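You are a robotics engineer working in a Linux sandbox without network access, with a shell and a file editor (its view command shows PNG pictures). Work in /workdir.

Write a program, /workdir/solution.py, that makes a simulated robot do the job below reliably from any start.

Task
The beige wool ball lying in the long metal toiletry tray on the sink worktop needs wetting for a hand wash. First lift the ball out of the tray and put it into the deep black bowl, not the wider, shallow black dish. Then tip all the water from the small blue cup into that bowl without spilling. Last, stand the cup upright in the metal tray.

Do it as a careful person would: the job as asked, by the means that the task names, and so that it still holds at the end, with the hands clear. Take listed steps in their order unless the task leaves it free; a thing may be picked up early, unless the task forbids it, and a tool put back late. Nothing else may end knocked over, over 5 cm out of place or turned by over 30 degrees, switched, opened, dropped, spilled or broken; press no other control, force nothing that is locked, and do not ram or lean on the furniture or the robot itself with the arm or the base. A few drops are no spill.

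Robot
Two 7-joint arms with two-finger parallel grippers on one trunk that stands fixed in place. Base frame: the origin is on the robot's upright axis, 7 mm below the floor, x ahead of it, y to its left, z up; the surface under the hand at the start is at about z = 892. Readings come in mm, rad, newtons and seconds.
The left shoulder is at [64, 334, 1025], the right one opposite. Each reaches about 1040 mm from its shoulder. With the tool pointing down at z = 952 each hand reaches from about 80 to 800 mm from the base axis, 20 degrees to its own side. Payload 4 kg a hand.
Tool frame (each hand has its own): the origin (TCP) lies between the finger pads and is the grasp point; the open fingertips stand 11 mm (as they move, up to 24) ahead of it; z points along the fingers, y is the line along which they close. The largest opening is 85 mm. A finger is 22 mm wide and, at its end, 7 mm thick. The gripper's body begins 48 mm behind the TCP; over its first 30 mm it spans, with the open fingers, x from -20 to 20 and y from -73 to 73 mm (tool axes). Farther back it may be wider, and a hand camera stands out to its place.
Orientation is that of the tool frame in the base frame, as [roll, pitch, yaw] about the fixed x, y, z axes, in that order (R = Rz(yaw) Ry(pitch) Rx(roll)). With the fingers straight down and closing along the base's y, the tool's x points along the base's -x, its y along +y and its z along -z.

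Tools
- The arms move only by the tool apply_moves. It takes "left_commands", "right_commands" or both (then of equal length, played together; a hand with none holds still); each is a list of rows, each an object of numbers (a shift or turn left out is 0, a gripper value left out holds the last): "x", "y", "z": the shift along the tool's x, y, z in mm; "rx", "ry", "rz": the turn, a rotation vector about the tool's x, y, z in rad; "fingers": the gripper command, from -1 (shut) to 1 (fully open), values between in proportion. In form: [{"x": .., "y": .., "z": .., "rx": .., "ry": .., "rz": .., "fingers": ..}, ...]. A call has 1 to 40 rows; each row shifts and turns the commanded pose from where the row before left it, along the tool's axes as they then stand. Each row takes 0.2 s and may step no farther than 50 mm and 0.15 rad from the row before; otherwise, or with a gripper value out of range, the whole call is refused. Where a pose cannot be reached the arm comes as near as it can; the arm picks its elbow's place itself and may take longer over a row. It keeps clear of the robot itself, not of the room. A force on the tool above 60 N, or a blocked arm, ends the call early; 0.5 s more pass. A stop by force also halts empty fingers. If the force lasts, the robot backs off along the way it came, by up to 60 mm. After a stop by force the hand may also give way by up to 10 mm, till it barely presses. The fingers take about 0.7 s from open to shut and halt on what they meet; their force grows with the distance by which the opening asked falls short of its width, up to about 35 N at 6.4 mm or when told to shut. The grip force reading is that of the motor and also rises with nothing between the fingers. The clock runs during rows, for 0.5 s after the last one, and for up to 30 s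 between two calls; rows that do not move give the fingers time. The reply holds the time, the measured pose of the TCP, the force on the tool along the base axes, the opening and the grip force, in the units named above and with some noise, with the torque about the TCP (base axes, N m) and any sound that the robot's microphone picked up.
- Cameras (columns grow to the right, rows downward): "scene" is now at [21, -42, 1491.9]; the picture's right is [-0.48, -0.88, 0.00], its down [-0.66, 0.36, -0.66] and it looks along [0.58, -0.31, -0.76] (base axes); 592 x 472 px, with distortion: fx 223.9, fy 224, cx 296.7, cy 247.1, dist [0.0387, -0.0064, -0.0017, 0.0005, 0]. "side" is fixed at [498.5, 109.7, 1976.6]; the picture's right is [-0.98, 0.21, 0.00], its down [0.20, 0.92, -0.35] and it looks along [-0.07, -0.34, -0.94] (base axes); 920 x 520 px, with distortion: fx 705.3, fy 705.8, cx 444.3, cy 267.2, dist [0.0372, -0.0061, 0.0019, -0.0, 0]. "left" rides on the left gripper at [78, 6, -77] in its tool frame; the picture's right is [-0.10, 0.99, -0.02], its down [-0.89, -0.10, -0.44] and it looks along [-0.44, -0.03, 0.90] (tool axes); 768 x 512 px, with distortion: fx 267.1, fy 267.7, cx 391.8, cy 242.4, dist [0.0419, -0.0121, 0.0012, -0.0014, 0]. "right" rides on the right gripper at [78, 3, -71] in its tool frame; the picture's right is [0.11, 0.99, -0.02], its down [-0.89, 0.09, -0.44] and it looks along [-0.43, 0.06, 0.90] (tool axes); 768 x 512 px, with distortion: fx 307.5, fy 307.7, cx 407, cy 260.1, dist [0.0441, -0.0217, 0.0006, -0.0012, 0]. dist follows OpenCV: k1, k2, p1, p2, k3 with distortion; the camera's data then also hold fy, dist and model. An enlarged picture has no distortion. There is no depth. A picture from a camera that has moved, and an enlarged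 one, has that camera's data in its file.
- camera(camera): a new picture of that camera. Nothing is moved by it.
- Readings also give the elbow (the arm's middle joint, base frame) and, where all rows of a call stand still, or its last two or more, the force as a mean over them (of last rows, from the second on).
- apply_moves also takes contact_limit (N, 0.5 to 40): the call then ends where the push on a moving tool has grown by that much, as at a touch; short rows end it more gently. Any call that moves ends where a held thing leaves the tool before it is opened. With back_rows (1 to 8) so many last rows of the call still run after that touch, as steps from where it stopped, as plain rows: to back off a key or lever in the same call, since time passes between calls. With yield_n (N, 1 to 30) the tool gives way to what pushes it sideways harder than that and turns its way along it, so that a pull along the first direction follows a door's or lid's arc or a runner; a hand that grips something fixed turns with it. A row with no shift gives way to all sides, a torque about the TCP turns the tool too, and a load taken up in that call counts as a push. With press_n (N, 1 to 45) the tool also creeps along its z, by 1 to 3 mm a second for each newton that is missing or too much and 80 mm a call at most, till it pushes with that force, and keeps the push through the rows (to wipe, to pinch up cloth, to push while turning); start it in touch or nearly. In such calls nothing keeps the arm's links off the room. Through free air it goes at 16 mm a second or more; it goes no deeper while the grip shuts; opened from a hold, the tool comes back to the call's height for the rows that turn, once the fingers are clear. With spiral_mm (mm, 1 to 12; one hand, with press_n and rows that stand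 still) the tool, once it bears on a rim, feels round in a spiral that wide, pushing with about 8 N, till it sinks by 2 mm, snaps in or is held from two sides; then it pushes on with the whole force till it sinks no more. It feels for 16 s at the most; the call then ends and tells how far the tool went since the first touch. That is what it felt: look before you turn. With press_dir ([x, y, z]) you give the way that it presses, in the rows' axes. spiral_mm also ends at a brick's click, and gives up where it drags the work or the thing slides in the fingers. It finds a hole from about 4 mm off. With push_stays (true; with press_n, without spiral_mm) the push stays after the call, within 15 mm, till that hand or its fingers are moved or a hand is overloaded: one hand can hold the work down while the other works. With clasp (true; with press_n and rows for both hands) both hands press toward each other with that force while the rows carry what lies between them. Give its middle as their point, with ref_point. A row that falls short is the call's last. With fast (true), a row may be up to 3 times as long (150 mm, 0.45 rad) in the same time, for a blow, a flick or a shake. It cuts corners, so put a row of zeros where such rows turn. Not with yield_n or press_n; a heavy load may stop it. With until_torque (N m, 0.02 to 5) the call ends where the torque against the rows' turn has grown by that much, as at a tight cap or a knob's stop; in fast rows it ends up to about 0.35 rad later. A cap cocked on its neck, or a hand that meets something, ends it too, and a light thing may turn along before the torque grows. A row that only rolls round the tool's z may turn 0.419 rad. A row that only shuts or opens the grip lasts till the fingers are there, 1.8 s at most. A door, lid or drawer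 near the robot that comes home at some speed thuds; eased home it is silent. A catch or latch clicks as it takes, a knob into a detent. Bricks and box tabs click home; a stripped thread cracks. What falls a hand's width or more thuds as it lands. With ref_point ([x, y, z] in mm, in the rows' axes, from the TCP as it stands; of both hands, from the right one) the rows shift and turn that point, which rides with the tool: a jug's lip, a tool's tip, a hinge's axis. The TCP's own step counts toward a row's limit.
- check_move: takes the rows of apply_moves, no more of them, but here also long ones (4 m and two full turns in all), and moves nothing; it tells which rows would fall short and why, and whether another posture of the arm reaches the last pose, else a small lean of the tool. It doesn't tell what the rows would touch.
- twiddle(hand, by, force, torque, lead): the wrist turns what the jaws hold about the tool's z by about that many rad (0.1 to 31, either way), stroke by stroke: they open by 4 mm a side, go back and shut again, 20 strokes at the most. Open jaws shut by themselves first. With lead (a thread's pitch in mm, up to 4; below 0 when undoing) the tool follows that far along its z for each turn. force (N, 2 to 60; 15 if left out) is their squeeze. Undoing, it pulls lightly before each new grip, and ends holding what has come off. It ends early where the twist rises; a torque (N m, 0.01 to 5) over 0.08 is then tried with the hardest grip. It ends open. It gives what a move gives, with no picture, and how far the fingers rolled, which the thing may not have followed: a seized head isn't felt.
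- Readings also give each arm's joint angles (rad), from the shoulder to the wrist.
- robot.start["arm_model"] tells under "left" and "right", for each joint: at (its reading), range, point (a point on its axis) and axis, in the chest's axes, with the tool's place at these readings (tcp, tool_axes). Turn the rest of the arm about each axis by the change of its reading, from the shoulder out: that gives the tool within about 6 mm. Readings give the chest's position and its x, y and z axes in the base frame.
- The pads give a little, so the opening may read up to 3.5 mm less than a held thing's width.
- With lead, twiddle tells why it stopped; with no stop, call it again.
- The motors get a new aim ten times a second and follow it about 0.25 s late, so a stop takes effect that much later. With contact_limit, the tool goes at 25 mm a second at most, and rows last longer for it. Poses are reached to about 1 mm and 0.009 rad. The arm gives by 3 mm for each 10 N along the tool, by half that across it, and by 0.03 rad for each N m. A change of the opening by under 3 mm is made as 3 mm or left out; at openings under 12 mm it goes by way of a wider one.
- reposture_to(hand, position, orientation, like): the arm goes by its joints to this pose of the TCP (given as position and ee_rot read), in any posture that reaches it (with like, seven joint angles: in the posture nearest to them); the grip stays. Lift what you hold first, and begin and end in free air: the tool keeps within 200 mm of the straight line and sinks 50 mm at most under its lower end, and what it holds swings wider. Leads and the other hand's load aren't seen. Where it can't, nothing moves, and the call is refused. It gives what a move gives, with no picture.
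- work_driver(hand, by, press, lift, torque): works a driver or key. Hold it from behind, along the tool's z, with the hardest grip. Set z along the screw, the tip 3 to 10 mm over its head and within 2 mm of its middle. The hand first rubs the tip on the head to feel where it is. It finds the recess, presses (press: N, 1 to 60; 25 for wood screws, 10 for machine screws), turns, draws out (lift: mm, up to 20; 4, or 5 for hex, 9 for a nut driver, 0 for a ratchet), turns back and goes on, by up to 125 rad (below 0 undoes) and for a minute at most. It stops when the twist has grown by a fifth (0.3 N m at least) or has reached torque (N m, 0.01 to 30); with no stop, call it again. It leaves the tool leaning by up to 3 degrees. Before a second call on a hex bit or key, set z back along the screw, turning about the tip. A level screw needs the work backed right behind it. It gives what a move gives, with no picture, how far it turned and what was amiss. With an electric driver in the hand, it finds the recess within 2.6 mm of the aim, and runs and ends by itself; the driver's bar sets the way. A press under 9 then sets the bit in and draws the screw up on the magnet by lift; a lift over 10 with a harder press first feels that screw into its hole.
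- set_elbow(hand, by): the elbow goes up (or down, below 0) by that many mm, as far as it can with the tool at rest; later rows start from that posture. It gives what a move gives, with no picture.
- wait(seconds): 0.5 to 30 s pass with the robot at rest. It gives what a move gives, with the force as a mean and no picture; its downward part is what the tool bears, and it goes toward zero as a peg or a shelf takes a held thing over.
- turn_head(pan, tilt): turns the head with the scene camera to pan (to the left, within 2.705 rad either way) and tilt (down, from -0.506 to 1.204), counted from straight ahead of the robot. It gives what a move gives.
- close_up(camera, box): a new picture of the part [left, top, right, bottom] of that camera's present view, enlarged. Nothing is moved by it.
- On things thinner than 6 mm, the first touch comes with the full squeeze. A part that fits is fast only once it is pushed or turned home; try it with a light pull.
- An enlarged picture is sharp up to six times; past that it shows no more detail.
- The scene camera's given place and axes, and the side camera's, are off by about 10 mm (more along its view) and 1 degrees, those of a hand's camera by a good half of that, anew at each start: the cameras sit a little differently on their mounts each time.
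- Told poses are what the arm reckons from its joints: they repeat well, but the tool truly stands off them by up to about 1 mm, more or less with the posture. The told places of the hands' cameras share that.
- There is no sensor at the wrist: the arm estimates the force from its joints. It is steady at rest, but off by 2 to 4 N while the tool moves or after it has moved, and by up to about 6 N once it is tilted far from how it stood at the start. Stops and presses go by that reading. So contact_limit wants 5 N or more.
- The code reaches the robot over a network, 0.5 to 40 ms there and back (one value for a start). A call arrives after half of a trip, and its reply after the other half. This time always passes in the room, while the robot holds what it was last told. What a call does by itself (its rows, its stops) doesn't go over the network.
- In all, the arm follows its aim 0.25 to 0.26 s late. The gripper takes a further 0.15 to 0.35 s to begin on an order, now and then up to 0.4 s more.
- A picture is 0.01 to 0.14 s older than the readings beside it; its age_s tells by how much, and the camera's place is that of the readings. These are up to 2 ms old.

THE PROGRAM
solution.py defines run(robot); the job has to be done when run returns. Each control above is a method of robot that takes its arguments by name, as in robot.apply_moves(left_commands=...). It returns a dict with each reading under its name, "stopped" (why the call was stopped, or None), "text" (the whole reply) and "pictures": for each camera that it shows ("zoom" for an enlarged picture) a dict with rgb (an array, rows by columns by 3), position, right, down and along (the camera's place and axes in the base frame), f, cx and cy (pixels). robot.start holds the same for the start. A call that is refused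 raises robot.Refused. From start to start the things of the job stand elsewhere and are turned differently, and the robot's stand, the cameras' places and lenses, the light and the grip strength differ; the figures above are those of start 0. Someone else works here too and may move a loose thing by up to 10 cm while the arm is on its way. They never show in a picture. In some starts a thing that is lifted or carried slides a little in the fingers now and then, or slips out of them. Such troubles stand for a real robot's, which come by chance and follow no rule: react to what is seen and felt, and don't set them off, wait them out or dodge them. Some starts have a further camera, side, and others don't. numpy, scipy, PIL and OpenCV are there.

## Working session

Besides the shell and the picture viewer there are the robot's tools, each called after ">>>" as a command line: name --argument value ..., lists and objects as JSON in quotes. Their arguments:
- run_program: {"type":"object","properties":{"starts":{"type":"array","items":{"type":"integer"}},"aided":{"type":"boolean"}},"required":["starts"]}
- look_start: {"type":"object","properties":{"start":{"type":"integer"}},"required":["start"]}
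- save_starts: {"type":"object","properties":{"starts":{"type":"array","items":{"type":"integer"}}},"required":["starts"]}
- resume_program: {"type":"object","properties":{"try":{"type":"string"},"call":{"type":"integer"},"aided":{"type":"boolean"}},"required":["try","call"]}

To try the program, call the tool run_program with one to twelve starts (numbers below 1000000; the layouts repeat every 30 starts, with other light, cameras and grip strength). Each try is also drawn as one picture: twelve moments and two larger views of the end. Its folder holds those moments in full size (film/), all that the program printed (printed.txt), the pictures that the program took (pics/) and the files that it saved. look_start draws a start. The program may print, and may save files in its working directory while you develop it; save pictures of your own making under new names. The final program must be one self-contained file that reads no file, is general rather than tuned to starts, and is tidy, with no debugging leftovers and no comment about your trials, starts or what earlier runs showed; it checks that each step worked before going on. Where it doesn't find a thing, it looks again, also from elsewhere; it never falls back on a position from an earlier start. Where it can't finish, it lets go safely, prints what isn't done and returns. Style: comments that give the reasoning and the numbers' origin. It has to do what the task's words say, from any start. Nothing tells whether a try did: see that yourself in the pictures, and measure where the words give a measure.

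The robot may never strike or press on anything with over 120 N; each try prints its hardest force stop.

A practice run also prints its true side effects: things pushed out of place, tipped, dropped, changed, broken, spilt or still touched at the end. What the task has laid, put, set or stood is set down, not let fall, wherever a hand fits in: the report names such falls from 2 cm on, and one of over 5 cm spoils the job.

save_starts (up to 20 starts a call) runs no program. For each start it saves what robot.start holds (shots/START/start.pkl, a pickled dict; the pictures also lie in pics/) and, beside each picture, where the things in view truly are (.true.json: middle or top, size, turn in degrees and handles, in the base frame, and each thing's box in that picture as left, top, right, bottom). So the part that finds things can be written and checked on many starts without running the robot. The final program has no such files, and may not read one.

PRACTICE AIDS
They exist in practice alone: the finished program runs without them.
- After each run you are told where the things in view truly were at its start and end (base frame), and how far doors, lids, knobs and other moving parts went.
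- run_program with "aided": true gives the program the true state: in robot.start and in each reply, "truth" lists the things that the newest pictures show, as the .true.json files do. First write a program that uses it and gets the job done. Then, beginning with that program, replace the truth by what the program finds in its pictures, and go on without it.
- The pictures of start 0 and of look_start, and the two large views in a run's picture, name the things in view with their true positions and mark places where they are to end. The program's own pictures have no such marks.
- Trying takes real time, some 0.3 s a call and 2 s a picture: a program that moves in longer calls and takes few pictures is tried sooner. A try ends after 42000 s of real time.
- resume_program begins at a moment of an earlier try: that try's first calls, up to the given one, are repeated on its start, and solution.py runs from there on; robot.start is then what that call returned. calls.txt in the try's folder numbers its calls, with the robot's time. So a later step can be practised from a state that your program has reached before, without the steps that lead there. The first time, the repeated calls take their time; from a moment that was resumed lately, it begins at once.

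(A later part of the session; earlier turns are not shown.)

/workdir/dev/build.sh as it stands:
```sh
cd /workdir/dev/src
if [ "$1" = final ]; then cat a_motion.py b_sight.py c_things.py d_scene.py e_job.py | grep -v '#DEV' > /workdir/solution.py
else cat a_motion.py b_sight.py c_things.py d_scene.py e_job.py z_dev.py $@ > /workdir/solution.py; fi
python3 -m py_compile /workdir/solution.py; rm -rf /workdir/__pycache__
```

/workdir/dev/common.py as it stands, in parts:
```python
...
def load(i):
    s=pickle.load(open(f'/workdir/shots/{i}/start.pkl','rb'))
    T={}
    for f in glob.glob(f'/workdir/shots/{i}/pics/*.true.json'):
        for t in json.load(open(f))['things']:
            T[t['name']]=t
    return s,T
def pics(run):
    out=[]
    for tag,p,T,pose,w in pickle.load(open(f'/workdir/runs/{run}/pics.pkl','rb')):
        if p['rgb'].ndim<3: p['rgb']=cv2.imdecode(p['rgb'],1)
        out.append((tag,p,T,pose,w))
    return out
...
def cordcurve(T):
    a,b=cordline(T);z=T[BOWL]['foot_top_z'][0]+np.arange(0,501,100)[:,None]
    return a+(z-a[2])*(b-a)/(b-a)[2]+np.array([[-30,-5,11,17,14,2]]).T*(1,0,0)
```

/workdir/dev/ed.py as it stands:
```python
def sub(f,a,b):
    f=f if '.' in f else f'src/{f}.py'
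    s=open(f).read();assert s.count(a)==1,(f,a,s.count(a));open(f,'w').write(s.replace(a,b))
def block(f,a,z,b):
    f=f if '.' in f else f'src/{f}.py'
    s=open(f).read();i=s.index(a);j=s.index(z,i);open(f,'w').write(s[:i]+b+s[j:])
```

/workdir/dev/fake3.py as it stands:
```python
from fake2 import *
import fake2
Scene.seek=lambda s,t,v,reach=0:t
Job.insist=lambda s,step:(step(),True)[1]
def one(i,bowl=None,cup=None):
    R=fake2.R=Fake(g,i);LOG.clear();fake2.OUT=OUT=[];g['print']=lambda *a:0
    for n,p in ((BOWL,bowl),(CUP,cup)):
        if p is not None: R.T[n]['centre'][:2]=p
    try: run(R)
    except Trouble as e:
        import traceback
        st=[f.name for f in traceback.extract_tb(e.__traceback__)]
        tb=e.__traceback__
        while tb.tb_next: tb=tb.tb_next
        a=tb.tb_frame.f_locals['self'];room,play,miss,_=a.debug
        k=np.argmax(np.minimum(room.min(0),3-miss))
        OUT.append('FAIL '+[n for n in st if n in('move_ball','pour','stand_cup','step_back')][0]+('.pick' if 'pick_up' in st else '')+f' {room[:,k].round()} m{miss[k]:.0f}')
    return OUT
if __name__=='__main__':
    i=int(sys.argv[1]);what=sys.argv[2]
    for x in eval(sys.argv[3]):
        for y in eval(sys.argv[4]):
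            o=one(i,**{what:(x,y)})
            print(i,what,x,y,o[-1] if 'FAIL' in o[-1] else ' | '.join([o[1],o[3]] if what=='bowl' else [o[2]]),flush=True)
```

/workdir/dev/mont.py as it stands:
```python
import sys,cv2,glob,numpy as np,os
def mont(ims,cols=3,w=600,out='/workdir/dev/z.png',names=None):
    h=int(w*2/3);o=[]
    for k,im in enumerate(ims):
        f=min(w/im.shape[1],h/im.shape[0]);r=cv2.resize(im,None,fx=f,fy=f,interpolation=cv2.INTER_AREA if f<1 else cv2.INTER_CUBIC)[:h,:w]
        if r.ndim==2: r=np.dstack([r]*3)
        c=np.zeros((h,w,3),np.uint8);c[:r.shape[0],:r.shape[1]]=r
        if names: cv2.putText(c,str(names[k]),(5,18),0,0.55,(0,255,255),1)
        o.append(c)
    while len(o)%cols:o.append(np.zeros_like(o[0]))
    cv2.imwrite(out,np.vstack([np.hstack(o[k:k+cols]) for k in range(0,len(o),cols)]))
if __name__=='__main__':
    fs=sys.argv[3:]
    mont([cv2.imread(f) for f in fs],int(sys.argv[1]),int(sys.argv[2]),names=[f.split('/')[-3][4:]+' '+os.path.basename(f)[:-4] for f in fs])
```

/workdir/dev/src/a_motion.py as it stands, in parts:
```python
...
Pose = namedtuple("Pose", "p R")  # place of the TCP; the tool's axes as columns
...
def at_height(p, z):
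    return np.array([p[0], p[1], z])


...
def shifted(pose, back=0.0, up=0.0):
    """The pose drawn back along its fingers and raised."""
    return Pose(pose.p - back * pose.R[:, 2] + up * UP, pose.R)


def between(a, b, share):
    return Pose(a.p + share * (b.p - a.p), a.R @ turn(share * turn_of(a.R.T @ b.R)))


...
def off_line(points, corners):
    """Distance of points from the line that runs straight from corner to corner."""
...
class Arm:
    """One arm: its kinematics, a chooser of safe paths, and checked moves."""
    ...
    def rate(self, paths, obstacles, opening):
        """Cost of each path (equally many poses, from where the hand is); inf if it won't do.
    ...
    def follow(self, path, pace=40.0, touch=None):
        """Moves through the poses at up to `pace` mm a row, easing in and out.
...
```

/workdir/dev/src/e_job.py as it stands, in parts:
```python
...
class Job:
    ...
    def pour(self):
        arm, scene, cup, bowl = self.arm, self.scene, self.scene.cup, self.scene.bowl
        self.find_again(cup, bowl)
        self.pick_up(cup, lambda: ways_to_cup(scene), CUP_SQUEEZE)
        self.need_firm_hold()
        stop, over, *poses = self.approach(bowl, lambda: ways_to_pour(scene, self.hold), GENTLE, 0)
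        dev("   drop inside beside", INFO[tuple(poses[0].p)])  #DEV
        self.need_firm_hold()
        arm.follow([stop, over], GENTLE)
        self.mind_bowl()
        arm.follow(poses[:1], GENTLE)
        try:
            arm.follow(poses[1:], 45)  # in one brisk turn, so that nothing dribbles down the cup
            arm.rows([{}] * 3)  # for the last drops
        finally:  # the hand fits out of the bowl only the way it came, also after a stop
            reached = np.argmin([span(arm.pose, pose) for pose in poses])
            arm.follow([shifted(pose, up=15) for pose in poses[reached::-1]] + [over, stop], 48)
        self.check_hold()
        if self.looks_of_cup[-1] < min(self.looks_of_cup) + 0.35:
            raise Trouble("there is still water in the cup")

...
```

>>> run_program --starts '[60,64,67,314,19,331,335,337,341,346,347,338]' --aided true

```text
start 60: the program ran to its end; ended at 125 s after 69 calls; force stops 0; side effects: none; picture: runs/049_start60/film.png
truly, at the start (base frame, mm): wool dryer ball middle [801.0, -220.0, 928.0], turned -75.0 degrees; black bowl middle [416.0, -239.0, 933.0], turned 94.0 degrees; detergent cup middle [262.0, -272.0, 907.0], turned 138.0 degrees; silver tray middle [796.0, -310.0, 900.0], turned 178.0 degrees; hair dryer cord middle [325.0, -371.0, 916.0]; hair dryer stand middle [649.0, -382.0, 1166.0], turned 177.0 degrees; hair dryer middle [662.0, -373.0, 1460.0], turned 160.0 degrees
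truly, at the end (base frame, mm): wool dryer ball middle [410.0, -268.0, 929.0], turned -149.0 degrees; black bowl middle [416.0, -239.0, 933.0], turned 94.0 degrees; detergent cup middle [797.0, -241.0, 910.0], turned 175.0 degrees; silver tray middle [796.0, -310.0, 900.0], turned 178.0 degrees; faucet spout middle [782.0, 125.0, 990.0], turned to 0.0 degrees (shut -40.0, open 40.0); hair dryer middle [662.0, -373.0, 1460.0], turned 160.0 degrees; hair dryer stand middle [649.0, -382.0, 1166.0], turned 177.0 degrees; cold tap middle [837.0, 68.0, 932.0], turned to 0.0 degrees (shut 0.0, open 120.0); hair oil bottle middle [787.0, -338.0, 970.0], turned -112.0 degrees; hand cream tube middle [798.0, -397.0, 986.0], turned -127.0 degrees; hot tap middle [842.0, 187.0, 932.0], turned to 0.0 degrees (shut 0.0, open 120.0)
truly, parts that move: faucet spout turns from -40 (shut) to 40 (open) degrees: 0 at the start, 0 to 0 on the way, 0 at the end; cold tap turns from 0 (shut) to 120 (open) degrees: 0 at the start, 0 to 0 on the way, 0 at the end; hot tap turns from 0 (shut) to 120 (open) degrees: 0 at the start, 0 to 0 on the way, 0 at the end; hair drawer slides from 0 (shut) to 360 (open) mm: 0 at the start, 0 to 0 on the way, 0 at the end
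The job is done.

start 64: the program ran to its end; ended at 120 s after 69 calls; force stops 0; side effects: none; picture: runs/049_start64/film.png
truly, at the start (base frame, mm): wool dryer ball middle [775.0, -270.0, 920.0], turned 62.0 degrees; black bowl middle [452.0, -274.0, 925.0], turned 82.0 degrees; detergent cup middle [298.0, -203.0, 899.0], turned 6.0 degrees; silver tray middle [779.0, -338.0, 892.0], turned 177.0 degrees; hair dryer cord middle [311.0, -396.0, 908.0]; hair dryer switch middle [607.0, -409.0, 1450.0], slid to 0.0 (shut 0.0, open 23.0); hair dryer stand middle [632.0, -410.0, 1156.0], turned 177.0 degrees; hair dryer middle [645.0, -401.0, 1446.0], turned 159.0 degrees
truly, at the end (base frame, mm): wool dryer ball middle [435.0, -282.0, 922.0], turned 6.0 degrees; black bowl middle [452.0, -274.0, 925.0], turned 82.0 degrees; detergent cup middle [783.0, -271.0, 903.0], turned 45.0 degrees; silver tray middle [779.0, -338.0, 892.0], turned 177.0 degrees; faucet spout middle [769.0, 90.0, 981.0], turned to 0.0 degrees (shut -40.0, open 40.0); cold tap middle [823.0, 34.0, 924.0], turned to 0.0 degrees (shut 0.0, open 120.0); hair dryer middle [645.0, -401.0, 1446.0], turned 159.0 degrees; hair dryer stand middle [632.0, -410.0, 1156.0], turned 177.0 degrees; hair dryer switch middle [607.0, -409.0, 1450.0], slid to 0.0 (shut 0.0, open 23.0); hair oil bottle middle [770.0, -366.0, 958.0], turned -113.0 degrees; hot tap middle [829.0, 151.0, 924.0], turned to 0.0 degrees (shut 0.0, open 120.0)
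truly, parts that move: hair dryer switch slides from 0 (shut) to 23 (open) mm: 0 at the start, 0 to 0 on the way, 0 at the end; faucet spout turns from -40 (shut) to 40 (open) degrees: 0 at the start, 0 to 0 on the way, 0 at the end; cold tap turns from 0 (shut) to 120 (open) degrees: 0 at the start, 0 to 0 on the way, 0 at the end; hot tap turns from 0 (shut) to 120 (open) degrees: 0 at the start, 0 to 0 on the way, 0 at the end; hair drawer slides from 0 (shut) to 356 (open) mm: 0 at the start, 0 to 0 on the way, 0 at the end
The job is done.

start 67: the program ran to its end; ended at 127 s after 69 calls; force stops 0; side effects: none; picture: runs/049_start67/film.png
truly, at the start (base frame, mm): wool dryer ball middle [818.0, -127.0, 895.0], turned 109.0 degrees; black bowl middle [533.0, -211.0, 899.0], turned -174.0 degrees; detergent cup middle [321.0, -217.0, 873.0], turned 18.0 degrees; silver tray middle [832.0, -219.0, 867.0], turned -174.0 degrees; hair dryer cord middle [382.0, -338.0, 882.0]; hair dryer stand middle [698.0, -305.0, 1127.0], turned -175.0 degrees; hair dryer middle [708.0, -294.0, 1414.0], turned 168.0 degrees
truly, at the end (base frame, mm): wool dryer ball middle [535.0, -230.0, 896.0], turned 43.0 degrees; black bowl middle [533.0, -211.0, 899.0], turned -174.0 degrees; detergent cup middle [824.0, -154.0, 877.0], turned 83.0 degrees; silver tray middle [832.0, -219.0, 867.0], turned -174.0 degrees; hair dryer middle [708.0, -294.0, 1414.0], turned 168.0 degrees; hair dryer stand middle [698.0, -305.0, 1127.0], turned -175.0 degrees; hair oil bottle middle [828.0, -248.0, 930.0], turned -104.0 degrees; faucet spout middle [757.0, 204.0, 955.0], turned to 0.0 degrees (shut -40.0, open 40.0); hand cream tube middle [847.0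, -303.0, 951.0], turned -119.0 degrees; cold tap middle [818.0, 157.0, 898.0], turned to 0.0 degrees (shut 0.0, open 120.0)
truly, parts that move: faucet spout turns from -40 (shut) to 40 (open) degrees: 0 at the start, 0 to 0 on the way, 0 at the end; cold tap turns from 0 (shut) to 120 (open) degrees: 0 at the start, 0 to 0 on the way, 0 at the end; hot tap turns from 0 (shut) to 120 (open) degrees: 0 at the start, 0 to 0 on the way, 0 at the end; hair drawer slides from 0 (shut) to 352 (open) mm: 0 at the start, 0 to 0 on the way, 0 at the end; washing machine power button slides from 0 (shut) to 4 (open) mm: -0 at the start, -0 to -0 on the way, -0 at the end
The job is done.

start 314: the program ran to its end; ended at 118 s after 69 calls; force stops 0; side effects: none; picture: runs/049_start314/film.png
truly, at the start (base frame, mm): wool dryer ball middle [771.0, -218.0, 916.0], turned -47.0 degrees; black bowl middle [483.0, -275.0, 920.0], turned -178.0 degrees; detergent cup middle [268.0, -203.0, 894.0], turned -161.0 degrees; silver tray middle [786.0, -297.0, 888.0], turned -178.0 degrees; hair dryer cord middle [322.0, -398.0, 903.0]; hair dryer stand middle [646.0, -381.0, 1154.0], turned -178.0 degrees; faucet spout middle [736.0, 136.0, 978.0], turned to 0.0 degrees (shut -40.0, open 40.0); hair dryer middle [658.0, -371.0, 1447.0], turned 165.0 degrees
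truly, at the end (base frame, mm): wool dryer ball middle [477.0, -302.0, 917.0], turned -121.0 degrees; black bowl middle [483.0, -275.0, 920.0], turned -178.0 degrees; detergent cup middle [785.0, -228.0, 898.0], turned -108.0 degrees; silver tray middle [787.0, -297.0, 888.0], turned -178.0 degrees; faucet spout middle [736.0, 136.0, 978.0], turned to 0.0 degrees (shut -40.0, open 40.0); hair dryer middle [658.0, -371.0, 1447.0], turned 165.0 degrees; cold tap middle [796.0, 84.0, 920.0], turned to 0.0 degrees (shut 0.0, open 120.0); hair dryer stand middle [646.0, -381.0, 1154.0], turned -178.0 degrees; hair oil bottle middle [780.0, -326.0, 951.0], turned -108.0 degrees; hand cream tube middle [796.0, -383.0, 968.0], turned -123.0 degrees; hot tap middle [791.0, 203.0, 920.0], turned to 0.0 degrees (shut 0.0, open 120.0)
truly, parts that move: faucet spout turns from -40 (shut) to 40 (open) degrees: 0 at the start, 0 to 0 on the way, 0 at the end; cold tap turns from 0 (shut) to 120 (open) degrees: 0 at the start, 0 to 0 on the way, 0 at the end; hot tap turns from 0 (shut) to 120 (open) degrees: 0 at the start, 0 to 0 on the way, 0 at the end; hair drawer slides from 0 (shut) to 360 (open) mm: 0 at the start, 0 to 0 on the way, 0 at the end
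The job is done.

start 19: the program ran to its end; ended at 120 s after 69 calls; force stops 0; side effects: none; picture: runs/049_start19/film.png
truly, at the start (base frame, mm): wool dryer ball middle [773.0, -155.0, 902.0], turned -18.0 degrees; black bowl middle [456.0, -240.0, 906.0], turned 9.0 degrees; detergent cup middle [292.0, -272.0, 880.0], turned -171.0 degrees; silver tray middle [792.0, -245.0, 874.0], turned -176.0 degrees; hair dryer cord middle [339.0, -350.0, 889.0]; hair dryer switch middle [631.0, -334.0, 1425.0], slid to 0.0 (shut 0.0, open 23.0); hair dryer stand middle [656.0, -333.0, 1134.0], turned -178.0 degrees; hair dryer middle [667.0, -323.0, 1421.0], turned 165.0 degrees; curling iron middle [585.0, -731.0, 1404.0], turned -177.0 degrees; washing machine power button middle [629.0, -671.0, 1002.0], slid to -0.0 (shut 0.0, open 4.0)
truly, at the end (base frame, mm): wool dryer ball middle [452.0, -264.0, 903.0], turned -100.0 degrees; black bowl middle [456.0, -240.0, 906.0], turned 9.0 degrees; detergent cup middle [785.0, -176.0, 884.0], turned -130.0 degrees; silver tray middle [792.0, -245.0, 874.0], turned -176.0 degrees; hair dryer middle [667.0, -323.0, 1421.0], turned 165.0 degrees; hair dryer switch middle [631.0, -334.0, 1425.0], slid to 0.0 (shut 0.0, open 23.0); hair dryer stand middle [656.0, -333.0, 1134.0], turned -178.0 degrees; faucet spout middle [742.0, 172.0, 962.0], turned to 0.0 degrees (shut -40.0, open 40.0); hair oil bottle middle [787.0, -274.0, 940.0], turned -106.0 degrees; cold tap middle [800.0, 122.0, 905.0], turned to 0.0 degrees (shut 0.0, open 120.0); hand cream tube middle [803.0, -329.0, 961.0], turned -121.0 degrees
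truly, parts that move: hair dryer switch slides from 0 (shut) to 23 (open) mm: 0 at the start, 0 to 0 on the way, 0 at the end; washing machine power button slides from 0 (shut) to 4 (open) mm: -0 at the start, -0 to -0 on the way, -0 at the end; faucet spout turns from -40 (shut) to 40 (open) degrees: 0 at the start, 0 to 0 on the way, 0 at the end; cold tap turns from 0 (shut) to 120 (open) degrees: 0 at the start, 0 to 0 on the way, 0 at the end; hot tap turns from 0 (shut) to 120 (open) degrees: 0 at the start, 0 to 0 on the way, 0 at the end; hair drawer slides from 0 (shut) to 352 (open) mm: 0 at the start, 0 to 0 on the way, 0 at the end
The job is done.

start 331: the program ran to its end; ended at 124 s after 69 calls; force stops 0; side effects: none; picture: runs/049_start331/film.png
truly, at the start (base frame, mm): wool dryer ball middle [813.0, -235.0, 907.0], turned 124.0 degrees; black bowl middle [443.0, -380.0, 912.0], turned -114.0 degrees; detergent cup middle [291.0, -191.0, 886.0], turned -20.0 degrees; silver tray middle [804.0, -325.0, 879.0], turned 178.0 degrees; hair dryer cord middle [338.0, -379.0, 895.0]; faucet spout middle [797.0, 109.0, 969.0], turned to 0.0 degrees (shut -40.0, open 40.0); hair dryer switch middle [635.0, -392.0, 1439.0], slid to 0.0 (shut 0.0, open 23.0)
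truly, at the end (base frame, mm): wool dryer ball middle [436.0, -389.0, 909.0], turned 60.0 degrees; black bowl middle [443.0, -380.0, 912.0], turned -114.0 degrees; detergent cup middle [806.0, -256.0, 890.0], turned 31.0 degrees; silver tray middle [804.0, -325.0, 879.0], turned 178.0 degrees; faucet spout middle [797.0, 109.0, 969.0], turned to 0.0 degrees (shut -40.0, open 40.0); hair dryer middle [672.0, -385.0, 1435.0], turned 159.0 degrees; hair dryer switch middle [635.0, -392.0, 1439.0], slid to 0.0 (shut 0.0, open 23.0); hair dryer stand middle [660.0, -394.0, 1144.0], turned 177.0 degrees; cold tap middle [851.0, 52.0, 911.0], turned to 0.0 degrees (shut 0.0, open 120.0); hair oil bottle middle [795.0, -353.0, 940.0], turned -112.0 degrees
truly, parts that move: faucet spout turns from -40 (shut) to 40 (open) degrees: 0 at the start, 0 to 0 on the way, 0 at the end; hair dryer switch slides from 0 (shut) to 23 (open) mm: 0 at the start, 0 to 0 on the way, 0 at the end; cold tap turns from 0 (shut) to 120 (open) degrees: 0 at the start, 0 to 0 on the way, 0 at the end; hot tap turns from 0 (shut) to 120 (open) degrees: 0 at the start, 0 to 0 on the way, 0 at the end; hair drawer slides from 0 (shut) to 357 (open) mm: 0 at the start, 0 to 0 on the way, 0 at the end
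The job is done.

start 335: the program ran to its end; ended at 123 s after 69 calls; force stops 0; side effects: none; picture: runs/049_start335/film.png
truly, at the start (base frame, mm): wool dryer ball middle [804.0, -212.0, 940.0], turned 136.0 degrees; black bowl middle [509.0, -253.0, 945.0], turned 180.0 degrees; detergent cup middle [343.0, -229.0, 918.0], turned 140.0 degrees; silver tray middle [815.0, -288.0, 911.0], turned 180.0 degrees; hair dryer cord middle [341.0, -370.0, 927.0]; hair dryer switch middle [644.0, -367.0, 1483.0], slid to 0.0 (shut 0.0, open 23.0); hair dryer stand middle [670.0, -367.0, 1181.0], turned 180.0 degrees
truly, at the end (base frame, mm): wool dryer ball middle [511.0, -277.0, 941.0], turned 80.0 degrees; black bowl middle [509.0, -253.0, 945.0], turned 180.0 degrees; detergent cup middle [814.0, -217.0, 922.0], turned -174.0 degrees; silver tray middle [815.0, -288.0, 911.0], turned 180.0 degrees; faucet spout middle [782.0, 152.0, 1003.0], turned to 0.0 degrees (shut -40.0, open 40.0); hair dryer stand middle [670.0, -367.0, 1181.0], turned 180.0 degrees; hair dryer middle [682.0, -357.0, 1479.0], turned 162.0 degrees; hair oil bottle middle [807.0, -317.0, 983.0], turned -110.0 degrees; cold tap middle [841.0, 97.0, 944.0], turned to 0.0 degrees (shut 0.0, open 120.0); hair dryer switch middle [644.0, -367.0, 1483.0], slid to 0.0 (shut 0.0, open 23.0); hand cream tube middle [821.0, -375.0, 991.0], turned -125.0 degrees
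truly, parts that move: hair dryer switch slides from 0 (shut) to 23 (open) mm: 0 at the start, 0 to 0 on the way, 0 at the end; faucet spout turns from -40 (shut) to 40 (open) degrees: 0 at the start, 0 to 0 on the way, 0 at the end; cold tap turns from 0 (shut) to 120 (open) degrees: 0 at the start, 0 to 0 on the way, 0 at the end; hot tap turns from 0 (shut) to 120 (open) degrees: 0 at the start, 0 to 0 on the way, 0 at the end; hair drawer slides from 0 (shut) to 365 (open) mm: 0 at the start, 0 to 0 on the way, 0 at the end
The job is done.

start 337: the program ran to its end; ended at 128 s after 69 calls; force stops 0; side effects: none; picture: runs/049_start337/film.png
truly, at the start (base frame, mm): wool dryer ball middle [818.0, -127.0, 895.0], turned 109.0 degrees; black bowl middle [533.0, -210.0, 899.0], turned -174.0 degrees; detergent cup middle [321.0, -216.0, 873.0], turned 18.0 degrees; silver tray middle [832.0, -219.0, 867.0], turned -174.0 degrees; hair dryer cord middle [382.0, -338.0, 882.0]; hair dryer switch middle [673.0, -307.0, 1418.0], slid to 0.0 (shut 0.0, open 23.0); faucet spout middle [757.0, 204.0, 955.0], turned to 0.0 degrees (shut -40.0, open 40.0); hair dryer stand middle [698.0, -305.0, 1127.0], turned -174.0 degrees; hair dryer middle [709.0, -294.0, 1414.0], turned 168.0 degrees
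truly, at the end (base frame, mm): wool dryer ball middle [529.0, -237.0, 896.0], turned 43.0 degrees; black bowl middle [533.0, -210.0, 899.0], turned -174.0 degrees; detergent cup middle [822.0, -149.0, 877.0], turned 83.0 degrees; silver tray middle [832.0, -219.0, 867.0], turned -174.0 degrees; hair dryer middle [709.0, -294.0, 1414.0], turned 168.0 degrees; hair dryer switch middle [673.0, -307.0, 1418.0], slid to 0.0 (shut 0.0, open 23.0); hair dryer stand middle [698.0, -305.0, 1127.0], turned -174.0 degrees; hair oil bottle middle [828.0, -248.0, 930.0], turned -104.0 degrees; faucet spout middle [757.0, 204.0, 955.0], turned to 0.0 degrees (shut -40.0, open 40.0); hand cream tube middle [847.0, -302.0, 951.0], turned -119.0 degrees; cold tap middle [818.0, 157.0, 898.0], turned to 0.0 degrees (shut 0.0, open 120.0)
truly, parts that move: hair dryer switch slides from 0 (shut) to 23 (open) mm: 0 at the start, 0 to 0 on the way, 0 at the end; faucet spout turns from -40 (shut) to 40 (open) degrees: 0 at the start, 0 to 0 on the way, 0 at the end; cold tap turns from 0 (shut) to 120 (open) degrees: 0 at the start, 0 to 0 on the way, 0 at the end; hot tap turns from 0 (shut) to 120 (open) degrees: 0 at the start, 0 to 0 on the way, 0 at the end; hair drawer slides from 0 (shut) to 352 (open) mm: 0 at the start, 0 to 0 on the way, 0 at the end; washing machine power button slides from 0 (shut) to 4 (open) mm: -0 at the start, -0 to -0 on the way, -0 at the end
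The job is done.

start 341: the program ran to its end; ended at 140 s after 84 calls; force stops 0; side effects: none; picture: runs/049_start341/film.png
truly, at the start (base frame, mm): wool dryer ball middle [805.0, -277.0, 915.0], turned 109.0 degrees; black bowl middle [512.0, -293.0, 919.0], turned 176.0 degrees; detergent cup middle [282.0, -190.0, 894.0], turned 150.0 degrees; silver tray middle [806.0, -348.0, 887.0], turned 176.0 degrees; hair dryer cord middle [340.0, -394.0, 903.0]; hair dryer middle [672.0, -406.0, 1438.0], turned 158.0 degrees
truly, at the end (base frame, mm): wool dryer ball middle [501.0, -321.0, 916.0], turned 31.0 degrees; black bowl middle [512.0, -293.0, 919.0], turned 176.0 degrees; detergent cup middle [811.0, -280.0, 897.0], turned -170.0 degrees; silver tray middle [806.0, -348.0, 887.0], turned 176.0 degrees; faucet spout middle [805.0, 81.0, 976.0], turned to 0.0 degrees (shut -40.0, open 40.0); hair dryer middle [672.0, -406.0, 1438.0], turned 158.0 degrees; cold tap middle [858.0, 23.0, 919.0], turned to 0.0 degrees (shut 0.0, open 120.0); hair dryer stand middle [660.0, -415.0, 1149.0], turned 176.0 degrees; hair oil bottle middle [796.0, -376.0, 955.0], turned -114.0 degrees; hot tap middle [867.0, 140.0, 919.0], turned to 0.0 degrees (shut 0.0, open 120.0)
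truly, parts that move: faucet spout turns from -40 (shut) to 40 (open) degrees: 0 at the start, 0 to 0 on the way, 0 at the end; cold tap turns from 0 (shut) to 120 (open) degrees: 0 at the start, 0 to 0 on the way, 0 at the end; hot tap turns from 0 (shut) to 120 (open) degrees: 0 at the start, 0 to 0 on the way, 0 at the end; hair drawer slides from 0 (shut) to 354 (open) mm: 0 at the start, 0 to 0 on the way, 0 at the end
Trouble: the cup has slid down in the fingers
The job is done.

start 346: the program ran to its end; ended at 122 s after 69 calls; force stops 0; side effects: none; picture: runs/049_start346/film.png
truly, at the start (base frame, mm): wool dryer ball middle [917.0, -265.0, 1002.0], turned -175.0 degrees; black bowl middle [510.0, -279.0, 1007.0], turned 87.0 degrees; detergent cup middle [328.0, -271.0, 979.0], turned 170.0 degrees; silver tray middle [908.0, -365.0, 972.0], turned 177.0 degrees; hair dryer cord middle [395.0, -420.0, 989.0]; hair drawer middle [503.0, -356.0, 825.0], slid to 0.0 (shut 0.0, open 392.0); hair dryer stand middle [748.0, -442.0, 1262.0], turned 176.0 degrees
truly, at the end (base frame, mm): wool dryer ball middle [536.0, -301.0, 1004.0], turned 124.0 degrees; black bowl middle [510.0, -279.0, 1007.0], turned 87.0 degrees; detergent cup middle [911.0, -289.0, 983.0], turned -160.0 degrees; silver tray middle [908.0, -365.0, 972.0], turned 177.0 degrees; faucet spout middle [909.0, 106.0, 1070.0], turned to 0.0 degrees (shut -40.0, open 40.0); hair dryer stand middle [748.0, -442.0, 1262.0], turned 176.0 degrees; cold tap middle [967.0, 42.0, 1006.0], turned to 0.0 degrees (shut 0.0, open 120.0); hair dryer cord middle [395.0, -420.0, 989.0]
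truly, parts that move: hair drawer slides from 0 (shut) to 392 (open) mm: 0 at the start, 0 to 0 on the way, 0 at the end; faucet spout turns from -40 (shut) to 40 (open) degrees: 0 at the start, 0 to 0 on the way, 0 at the end; cold tap turns from 0 (shut) to 120 (open) degrees: 0 at the start, 0 to 0 on the way, 0 at the end; hot tap turns from 0 (shut) to 120 (open) degrees: 0 at the start, 0 to 0 on the way, 0 at the end
The job is done.

start 347: the program ran to its end; ended at 131 s after 69 calls; force stops 0; side effects: none; picture: runs/049_start347/film.png
truly, at the start (base frame, mm): wool dryer ball middle [794.0, -248.0, 928.0], turned 1.0 degrees; black bowl middle [496.0, -270.0, 933.0], turned 176.0 degrees; detergent cup middle [307.0, -267.0, 906.0], turned 87.0 degrees; silver tray middle [790.0, -330.0, 899.0], turned -179.0 degrees; hair dryer cord middle [320.0, -375.0, 915.0]; hair dryer stand middle [649.0, -395.0, 1170.0], turned 176.0 degrees; hair dryer middle [662.0, -386.0, 1467.0], turned 159.0 degrees
truly, at the end (base frame, mm): wool dryer ball middle [494.0, -299.0, 929.0], turned -60.0 degrees; black bowl middle [496.0, -270.0, 933.0], turned 176.0 degrees; detergent cup middle [788.0, -259.0, 910.0], turned 156.0 degrees; silver tray middle [790.0, -330.0, 899.0], turned -179.0 degrees; faucet spout middle [796.0, 116.0, 991.0], turned to 0.0 degrees (shut -40.0, open 40.0); hair dryer middle [662.0, -386.0, 1467.0], turned 159.0 degrees; hair dryer stand middle [649.0, -395.0, 1170.0], turned 176.0 degrees; cold tap middle [851.0, 58.0, 932.0], turned to 0.0 degrees (shut 0.0, open 120.0); hair oil bottle middle [783.0, -360.0, 961.0], turned -109.0 degrees
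truly, parts that move: faucet spout turns from -40 (shut) to 40 (open) degrees: 0 at the start, 0 to 0 on the way, 0 at the end; cold tap turns from 0 (shut) to 120 (open) degrees: 0 at the start, 0 to 0 on the way, 0 at the end; hot tap turns from 0 (shut) to 120 (open) degrees: 0 at the start, 0 to 0 on the way, 0 at the end; hair drawer slides from 0 (shut) to 365 (open) mm: 0 at the start, 0 to 0 on the way, 0 at the end
The job is done.

start 338: the program ran to its end; ended at 123 s after 69 calls; force stops 0; side effects: something was spilt; picture: runs/049_start338/film.png
truly, at the start (base frame, mm): wool dryer ball middle [873.0, -67.0, 1013.0], turned 66.0 degrees; black bowl middle [563.0, -138.0, 1018.0], turned -174.0 degrees; detergent cup middle [347.0, -124.0, 989.0], turned 165.0 degrees; silver tray middle [896.0, -143.0, 982.0], turned -173.0 degrees; hair dryer cord middle [397.0, -284.0, 999.0]; hair drawer middle [491.0, -201.0, 835.0], slid to 0.0 (shut 0.0, open 393.0); hair dryer stand middle [749.0, -241.0, 1273.0], turned -174.0 degrees; faucet spout middle [806.0, 329.0, 1080.0], turned to 0.0 degrees (shut -40.0, open 40.0)
truly, at the end (base frame, mm): wool dryer ball middle [559.0, -166.0, 1014.0], turned 15.0 degrees; black bowl middle [563.0, -138.0, 1018.0], turned -174.0 degrees; detergent cup middle [884.0, -72.0, 993.0], turned -159.0 degrees; silver tray middle [896.0, -143.0, 982.0], turned -173.0 degrees; hair dryer stand middle [749.0, -241.0, 1273.0], turned -174.0 degrees; hair oil bottle middle [891.0, -175.0, 1054.0], turned -103.0 degrees; hair dryer cord middle [397.0, -284.0, 999.0]; hand cream tube middle [914.0, -236.0, 1079.0], turned -118.0 degrees; hair drawer middle [491.0, -201.0, 835.0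], slid to 0.0 (shut 0.0, open 393.0); hair dryer switch middle [721.0, -243.0, 1597.0], slid to 0.0 (shut 0.0, open 25.0); hair dryer middle [761.0, -228.0, 1592.0], turned 169.0 degrees
truly, parts that move: hair drawer slides from 0 (shut) to 393 (open) mm: 0 at the start, 0 to 0 on the way, 0 at the end; faucet spout turns from -40 (shut) to 40 (open) degrees: 0 at the start, 0 to 0 on the way, 0 at the end; hair dryer switch slides from 0 (shut) to 25 (open) mm: 0 at the start, 0 to 0 on the way, 0 at the end; cold tap turns from 0 (shut) to 120 (open) degrees: 0 at the start, 0 to 0 on the way, 0 at the end
The job is done.
```

```bash
cd /workdir/dev; cp -r src src_v3; cat > f6.py <<'E'
from fake3 import *
_f=Arm.follow
def f(s,path,pace=40.,touch=None):
    if len(path)==24:
        m=fake2.R.T[BOWL]['foot_top_z'][1];z=np.array([p.p[2] for p in path])-m
        cord=[(lambda q:off_line(q,cordcurve(fake2.R.T)),1)];o=[]
        for P in (path,[shifted(p,up=15) for p in path],[Pose(at_height(p.p,max(p.p[2]+10,m+55)),p.R) for p in path]):
            s.rate([P],cord,70);o.append((s.debug[0][0,0].round(),s.debug[1][0].round(2)))
        sys.stdout.write(f"{i} {z[1::2].round()} {np.array(o).ravel()}\n")
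    return _f(s,path,pace,touch)
Arm.follow=f
for i in (0,1,3,6,8,9,10,12,13,15,16,18): one(i)
E
python3 f6.py
```

```text
0 [ 16.  14.  12.   5. -11.  14.  25.  27.  25.  21.  43.  69.] [101.     0.4  101.     0.41 102.     0.42]
1 [16. 18. 19. 17. 11.  1.  4.  8. 12. 16. 20. 30.] [21.    0.27 16.    0.26  6.    0.25]
3 [15. 17. 17. 16.  9.  2.  3.  6. 15. 17. 17. 46.] [13.    0.38  9.    0.37 -4.    0.38]
6 [13. 15. 17. 18. 20. 22.  6.  9. 13. 17. 22. 26.] [15.    0.23  7.    0.22 -5.    0.21]
8 [ 13.  11.   8.  -0. -17.   7.  23.  26.  24.  25.  47.  69.] [131.     0.63 127.     0.65 124.     0.64]
9 [ 12.  10.   7.  -2. -19.   5.  22.  26.  24.  25.  47.  68.] [119.     0.44 119.     0.48 118.     0.46]
10 [16. 17. 17. 14.  5.  1.  4.  7. 13. 15. 20. 33.] [33.    0.4  28.    0.39 22.    0.4 ]
12 [14. 15. 15. 12.  2.  2.  1. -2. 11. 14. 19. 48.] [  9.     0.4    1.     0.39 -10.     0.4 ]
13 [ 15.  14.  12.   6. -11.   1.  20.  24.  23.  19.  36.  65.] [82.    0.35 79.    0.36 76.    0.35]
15 [16. 17. 17. 13.  2.  2. -2. 13. 17. 17. 14. 43.] [29.    0.42 25.    0.43 22.    0.45]
16 [ 13.  12.   9.   2. -15. -19.  15.  22.  22.  25.  47.  68.] [127.     0.41 126.     0.44 126.     0.43]
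18 [ 13.  13.  13.  10.  -0. -15. -14.  10.  17.  17.  32.  61.] [27.    0.56 22.    0.55 14.    0.56]
```

```bash
cd /workdir/dev; python3 - <<'E'
from ed import *
sub('e_job','''            arm.follow(poses[1:], 45)''','''            high = [Pose(at_height(p, max(p[2] + 5, over.p[2] + 10)), R) for p, R in poses]
            poses = [between(a, b, np.clip((k - 12) / 5, 0, 1)) for k, (a, b) in enumerate(zip(poses, high))]
            arm.follow(poses[1:], 45)''')
sub('e_job','[shifted(pose, up=15) for pose in poses[reached::-1]] + [over, stop]','high[reached::-1] + [over, stop]')
E
bash build.sh
```

```text
(no output)
```

>>> run_program --starts '[338,8,368,398,428,458]' --aided true

```text
start 338: the program ran to its end; ended at 127 s after 69 calls; force stops 0; side effects: something was spilt; picture: runs/050_start338/film.png
truly, at the start (base frame, mm): wool dryer ball middle [873.0, -67.0, 1013.0], turned 66.0 degrees; black bowl middle [563.0, -138.0, 1018.0], turned -174.0 degrees; detergent cup middle [347.0, -124.0, 989.0], turned 165.0 degrees; silver tray middle [896.0, -143.0, 982.0], turned -173.0 degrees; hair dryer cord middle [397.0, -284.0, 999.0]; hair drawer middle [491.0, -201.0, 835.0], slid to 0.0 (shut 0.0, open 393.0); hair dryer stand middle [749.0, -241.0, 1273.0], turned -174.0 degrees; faucet spout middle [806.0, 329.0, 1080.0], turned to 0.0 degrees (shut -40.0, open 40.0)
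truly, at the end (base frame, mm): wool dryer ball middle [578.0, -158.0, 1014.0], turned 18.0 degrees; black bowl middle [563.0, -138.0, 1018.0], turned -174.0 degrees; detergent cup middle [883.0, -71.0, 993.0], turned -159.0 degrees; silver tray middle [896.0, -143.0, 982.0], turned -173.0 degrees; hair dryer stand middle [749.0, -241.0, 1273.0], turned -174.0 degrees; hair oil bottle middle [891.0, -175.0, 1054.0], turned -103.0 degrees; hair dryer cord middle [397.0, -284.0, 999.0]; hand cream tube middle [914.0, -236.0, 1079.0], turned -118.0 degrees; hair drawer middle [491.0, -201.0, 835.0], slid to 0.0 (shut 0.0, open 393.0); hair dryer switch middle [721.0, -243.0, 1597.0], slid to 0.0 (shut 0.0, open 25.0)
truly, parts that move: hair drawer slides from 0 (shut) to 393 (open) mm: 0 at the start, 0 to 0 on the way, 0 at the end; faucet spout turns from -40 (shut) to 40 (open) degrees: 0 at the start, 0 to 0 on the way, 0 at the end; hair dryer switch slides from 0 (shut) to 25 (open) mm: 0 at the start, 0 to 0 on the way, 0 at the end; cold tap turns from 0 (shut) to 120 (open) degrees: 0 at the start, 0 to 0 on the way, 0 at the end
The job is done.

start 8: the program ran to its end; ended at 123 s after 69 calls; force stops 0; side effects: none; picture: runs/050_start8/film.png
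truly, at the start (base frame, mm): wool dryer ball middle [873.0, -67.0, 1013.0], turned 66.0 degrees; black bowl middle [563.0, -138.0, 1018.0], turned -174.0 degrees; detergent cup middle [347.0, -124.0, 989.0], turned 165.0 degrees; silver tray middle [896.0, -143.0, 982.0], turned -173.0 degrees; hair dryer cord middle [397.0, -284.0, 999.0]; hair drawer middle [491.0, -201.0, 835.0], slid to 0.0 (shut 0.0, open 393.0); hair dryer stand middle [749.0, -241.0, 1273.0], turned -174.0 degrees; faucet spout middle [806.0, 329.0, 1080.0], turned to 0.0 degrees (shut -40.0, open 40.0)
truly, at the end (base frame, mm): wool dryer ball middle [576.0, -161.0, 1014.0], turned 13.0 degrees; black bowl middle [563.0, -138.0, 1018.0], turned -174.0 degrees; detergent cup middle [882.0, -69.0, 993.0], turned -164.0 degrees; silver tray middle [896.0, -143.0, 982.0], turned -173.0 degrees; hair dryer stand middle [749.0, -241.0, 1273.0], turned -174.0 degrees; hair oil bottle middle [891.0, -175.0, 1054.0], turned -103.0 degrees; hair dryer cord middle [397.0, -284.0, 999.0]; hand cream tube middle [914.0, -236.0, 1079.0], turned -118.0 degrees; hair drawer middle [491.0, -201.0, 835.0], slid to 0.0 (shut 0.0, open 393.0)
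truly, parts that move: hair drawer slides from 0 (shut) to 393 (open) mm: 0 at the start, 0 to 0 on the way, 0 at the end; faucet spout turns from -40 (shut) to 40 (open) degrees: 0 at the start, 0 to 0 on the way, 0 at the end; cold tap turns from 0 (shut) to 120 (open) degrees: 0 at the start, 0 to 0 on the way, 0 at the end
The job is done.

start 368: the program ran to its end; ended at 123 s after 69 calls; force stops 0; side effects: none; picture: runs/050_start368/film.png
truly, at the start (base frame, mm): wool dryer ball middle [873.0, -67.0, 1013.0], turned 66.0 degrees; black bowl middle [563.0, -138.0, 1018.0], turned -174.0 degrees; detergent cup middle [347.0, -124.0, 989.0], turned 165.0 degrees; silver tray middle [896.0, -143.0, 982.0], turned -173.0 degrees; hair dryer cord middle [397.0, -284.0, 999.0]; hair drawer middle [491.0, -201.0, 835.0], slid to 0.0 (shut 0.0, open 393.0); hair dryer stand middle [749.0, -241.0, 1273.0], turned -174.0 degrees; faucet spout middle [806.0, 329.0, 1080.0], turned to 0.0 degrees (shut -40.0, open 40.0)
truly, at the end (base frame, mm): wool dryer ball middle [560.0, -173.0, 1014.0], turned -24.0 degrees; black bowl middle [563.0, -138.0, 1018.0], turned -174.0 degrees; detergent cup middle [882.0, -70.0, 993.0], turned -162.0 degrees; silver tray middle [896.0, -143.0, 982.0], turned -173.0 degrees; hair dryer stand middle [749.0, -241.0, 1273.0], turned -174.0 degrees; hair oil bottle middle [891.0, -175.0, 1054.0], turned -103.0 degrees; hair dryer cord middle [397.0, -284.0, 999.0]; hand cream tube middle [914.0, -236.0, 1079.0], turned -118.0 degrees; hair drawer middle [491.0, -201.0, 835.0], slid to 0.0 (shut 0.0, open 393.0); hair dryer switch middle [721.0, -243.0, 1597.0], slid to 0.0 (shut 0.0, open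 25.0); hair dryer middle [761.0, -228.0, 1592.0], turned 169.0 degrees
truly, parts that move: hair drawer slides from 0 (shut) to 393 (open) mm: 0 at the start, 0 to 0 on the way, 0 at the end; faucet spout turns from -40 (shut) to 40 (open) degrees: 0 at the start, 0 to 0 on the way, 0 at the end; hair dryer switch slides from 0 (shut) to 25 (open) mm: 0 at the start, 0 to 0 on the way, 0 at the end; cold tap turns from 0 (shut) to 120 (open) degrees: 0 at the start, 0 to 0 on the way, 0 at the end
The job is done.

start 398: the program ran to its end; ended at 123 s after 71 calls; force stops 0; side effects: none; picture: runs/050_start398/film.png
truly, at the start (base frame, mm): wool dryer ball middle [873.0, -67.0, 1013.0], turned 66.0 degrees; black bowl middle [563.0, -138.0, 1018.0], turned -174.0 degrees; detergent cup middle [347.0, -124.0, 989.0], turned 165.0 degrees; silver tray middle [896.0, -143.0, 982.0], turned -173.0 degrees; hair dryer cord middle [409.0, -282.0, 999.0]; hair dryer stand middle [749.0, -241.0, 1273.0], turned -174.0 degrees; hair drawer middle [491.0, -201.0, 835.0], slid to 0.0 (shut 0.0, open 393.0); washing machine power button middle [745.0, -619.0, 1125.0], slid to -0.0 (shut 0.0, open 4.0); hair oil bottle middle [891.0, -175.0, 1054.0], turned -103.0 degrees; hand cream tube middle [914.0, -236.0, 1079.0], turned -118.0 degrees; faucet spout middle [806.0, 329.0, 1080.0], turned to 0.0 degrees (shut -40.0, open 40.0)
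truly, at the end (base frame, mm): wool dryer ball middle [574.0, -141.0, 1014.0], turned 13.0 degrees; black bowl middle [563.0, -138.0, 1018.0], turned -174.0 degrees; detergent cup middle [885.0, -71.0, 993.0], turned -159.0 degrees; silver tray middle [896.0, -143.0, 982.0], turned -173.0 degrees; hair dryer stand middle [749.0, -241.0, 1273.0], turned -174.0 degrees; hair oil bottle middle [891.0, -175.0, 1054.0], turned -103.0 degrees; hair dryer cord middle [376.0, -279.0, 983.0]; hand cream tube middle [914.0, -236.0, 1079.0], turned -118.0 degrees; hair drawer middle [491.0, -201.0, 835.0], slid to 0.0 (shut 0.0, open 393.0); hair dryer middle [739.0, -218.0, 1594.0], turned 149.0 degrees
truly, parts that move: hair drawer slides from 0 (shut) to 393 (open) mm: 0 at the start, 0 to 0 on the way, 0 at the end; washing machine power button slides from 0 (shut) to 4 (open) mm: -0 at the start, -0 to -0 on the way, -0 at the end; faucet spout turns from -40 (shut) to 40 (open) degrees: 0 at the start, 0 to 0 on the way, 0 at the end; cold tap turns from 0 (shut) to 120 (open) degrees: 0 at the start, 0 to 0 on the way, 0 at the end
The job is done.

start 428: the program ran to its end; ended at 125 s after 71 calls; force stops 0; side effects: none; picture: runs/050_start428/film.png
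truly, at the start (base frame, mm): wool dryer ball middle [873.0, -67.0, 1013.0], turned 66.0 degrees; black bowl middle [563.0, -138.0, 1018.0], turned -174.0 degrees; detergent cup middle [347.0, -124.0, 989.0], turned 165.0 degrees; silver tray middle [896.0, -143.0, 982.0], turned -173.0 degrees; hair dryer cord middle [409.0, -282.0, 999.0]; hair dryer stand middle [749.0, -241.0, 1273.0], turned -174.0 degrees; hair drawer middle [491.0, -201.0, 835.0], slid to 0.0 (shut 0.0, open 393.0); hair oil bottle middle [891.0, -175.0, 1054.0], turned -103.0 degrees; hand cream tube middle [914.0, -236.0, 1079.0], turned -118.0 degrees; faucet spout middle [806.0, 329.0, 1080.0], turned to 0.0 degrees (shut -40.0, open 40.0)
truly, at the end (base frame, mm): wool dryer ball middle [575.0, -160.0, 1015.0], turned 16.0 degrees; black bowl middle [563.0, -138.0, 1018.0], turned -174.0 degrees; detergent cup middle [882.0, -69.0, 993.0], turned -159.0 degrees; silver tray middle [896.0, -143.0, 982.0], turned -173.0 degrees; hair dryer stand middle [749.0, -241.0, 1273.0], turned -174.0 degrees; hair oil bottle middle [891.0, -175.0, 1054.0], turned -103.0 degrees; hair dryer cord middle [375.0, -279.0, 983.0]; hand cream tube middle [914.0, -236.0, 1079.0], turned -118.0 degrees; hair drawer middle [491.0, -201.0, 835.0], slid to 0.0 (shut 0.0, open 393.0); hair dryer middle [738.0, -218.0, 1593.0], turned 149.0 degrees
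truly, parts that move: hair drawer slides from 0 (shut) to 393 (open) mm: 0 at the start, 0 to 0 on the way, 0 at the end; faucet spout turns from -40 (shut) to 40 (open) degrees: 0 at the start, 0 to 0 on the way, 0 at the end; cold tap turns from 0 (shut) to 120 (open) degrees: 0 at the start, 0 to 0 on the way, 0 at the end
The job is done.

start 458: the program ran to its end; ended at 151 s after 88 calls; force stops 0; side effects: none; picture: runs/050_start458/film.png
truly, at the start (base frame, mm): wool dryer ball middle [873.0, -67.0, 1013.0], turned 66.0 degrees; black bowl middle [563.0, -138.0, 1018.0], turned -174.0 degrees; detergent cup middle [347.0, -124.0, 989.0], turned 165.0 degrees; silver tray middle [896.0, -143.0, 982.0], turned -173.0 degrees; hair dryer cord middle [397.0, -284.0, 999.0]; hair drawer middle [491.0, -201.0, 835.0], slid to 0.0 (shut 0.0, open 393.0); hair dryer stand middle [749.0, -241.0, 1273.0], turned -174.0 degrees; faucet spout middle [806.0, 329.0, 1080.0], turned to 0.0 degrees (shut -40.0, open 40.0)
truly, at the end (base frame, mm): wool dryer ball middle [560.0, -153.0, 1014.0], turned 18.0 degrees; black bowl middle [563.0, -138.0, 1018.0], turned -174.0 degrees; detergent cup middle [883.0, -69.0, 993.0], turned -159.0 degrees; silver tray middle [896.0, -143.0, 982.0], turned -173.0 degrees; hair dryer stand middle [749.0, -241.0, 1273.0], turned -174.0 degrees; hair oil bottle middle [891.0, -175.0, 1054.0], turned -103.0 degrees; hair dryer cord middle [397.0, -284.0, 999.0]; hand cream tube middle [914.0, -236.0, 1079.0], turned -118.0 degrees; hair drawer middle [491.0, -201.0, 835.0], slid to 0.0 (shut 0.0, open 393.0); hair dryer switch middle [721.0, -243.0, 1597.0], slid to 0.0 (shut 0.0, open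 25.0); hair dryer middle [761.0, -228.0, 1592.0], turned 169.0 degrees
truly, parts that move: hair drawer slides from 0 (shut) to 393 (open) mm: 0 at the start, 0 to 0 on the way, 0 at the end; faucet spout turns from -40 (shut) to 40 (open) degrees: 0 at the start, 0 to 0 on the way, 0 at the end; hair dryer switch slides from 0 (shut) to 25 (open) mm: 0 at the start, 0 to 0 on the way, 0 at the end; cold tap turns from 0 (shut) to 120 (open) degrees: 0 at the start, 0 to 0 on the way, 0 at the end
Trouble: the cup has slid down in the fingers
The job is done.
```

```bash
cd /workdir/dev; python3 - <<'E'
import json,glob,pickle
from common import *
for s in (8,38,68,98,128,158,6,96,126,156,9,99,129):
    try: st,T=load(s)
    except Exception as e: print(s,'none');continue
    print(s,st['right_position'],[(n,T[n]['centre'],T[n].get('yaw')) for n in('hair dryer','hair dryer cord','hair dryer switch') if n in T])
for r in ('050_start398','050_start428'):
    D=pickle.load(open(f'/workdir/runs/{r}/pics.pkl','rb'))
    print(r,[(k,d[2]['hair dryer']['centre'],d[2]['hair dryer']['yaw'],d[2]['hair dryer']['tilt']) for k,d in enumerate(D) if 'hair dryer' in d[2]][::6])
E
head -9 ../runs/050_start398/log.txt | cut -c1-150; head -8 ../runs/050_start398/calls.txt; python3 mont.py 3 640 $(ls ../runs/050_start398/film/*.png | head -3)
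```

```text
8 [374.3, -335.7, 1129.2] [('hair dryer cord', [397.0, -284.0, 999.0], None)]
38 [373.7, -335.6, 1129.1] [('hair dryer cord', [397.0, -284.0, 999.0], None)]
68 [373.7, -335.3, 1129.5] [('hair dryer cord', [397.0, -284.0, 999.0], None)]
98 [373.3, -335.2, 1129.3] [('hair dryer cord', [397.0, -284.0, 999.0], None)]
128 [374.1, -334.9, 1129.4] [('hair dryer cord', [397.0, -284.0, 999.0], None)]
158 [498.9, -335.4, 1129.4] [('hair dryer cord', [409.0, -282.0, 999.0], None)]
6 [374.1, -335.5, 1129.4] [('hair dryer cord', [452.0, -302.0, 1000.0], None)]
96 [373.7, -335.7, 1129.2] [('hair dryer cord', [452.0, -302.0, 1000.0], None)]
126 [373.1, -335.6, 1129.5] [('hair dryer cord', [452.0, -302.0, 1000.0], None)]
156 [373.6, -335.6, 1129.0] [('hair dryer cord', [452.0, -302.0, 1000.0], None)]
9 [499.1, -335.3, 1129.3] [('hair dryer cord', [356.0, -352.0, 1019.0], None)]
99 [373.9, -335.0, 1129.3] [('hair dryer cord', [349.0, -379.0, 1018.0], None)]
129 [499.0, -335.3, 1129.2] [('hair dryer cord', [356.0, -352.0, 1019.0], None)]
050_start398 [(6, [739.0, -218.0, 1594.0], 149.0, 2), (12, [739.0, -218.0, 1594.0], 149.0, 2), (18, [739.0, -218.0, 1594.0], 149.0, 2)]
050_start428 [(6, [738.0, -218.0, 1593.0], 149.0, 2), (12, [738.0, -218.0, 1593.0], 149.0, 2), (18, [738.0, -218.0, 1593.0], 149.0, 2)]
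  plan: #0 of 3/5 cost 1.8 head -90 tilt 0 room [339.] play 0.16 miss 0.0 travel 1.0
      @ app 0 3.4 [ 0.68  0.43  1.16  1.26 -0.4   1.69 -2.75] [ 207. -222. 1404.]
  plan: #0 of 5/5 cost 3.3 head 38 tilt 0 room [185.] play 0.10 miss 0.0 travel 0.6
      @ app 12 6.3 [ 0.52  0.41  1.02  0.95 -0.38  1.94 -2.33] [ 216. -250. 1408.]
  plan: #2 of 5/5 cost 2.8 head -4 tilt 0 room [197.] play 0.10 miss 0.0 travel 0.1
      @ app 5 7.9 [ 0.6   0.42  1.01  0.94 -0.38  1.94 -2.41] [ 210. -238. 1407.]
  plan: #1 of 5/5 cost 1.9 head -4 tilt 0 room [166.] play 0.14 miss 0.0 travel 1.3
      @ app 12 10.8 [ 1.11 -0.19  0.78  1.45  0.14  1.83 -2.7 ] [  33. -402. 1439.]
  plan: #1 of 4/5 cost 0.9 head 71 tilt 0 room [152.] play 0.19 miss 0.0 travel 0.6
1 3.4 s apply_moves
2 6.3 s apply_moves
3 7.9 s apply_moves
4 10.8 s apply_moves
5 13.2 s apply_moves
6 16.1 s reposture_to
7 16.9 s set_elbow
8 18.2 s apply_moves
```

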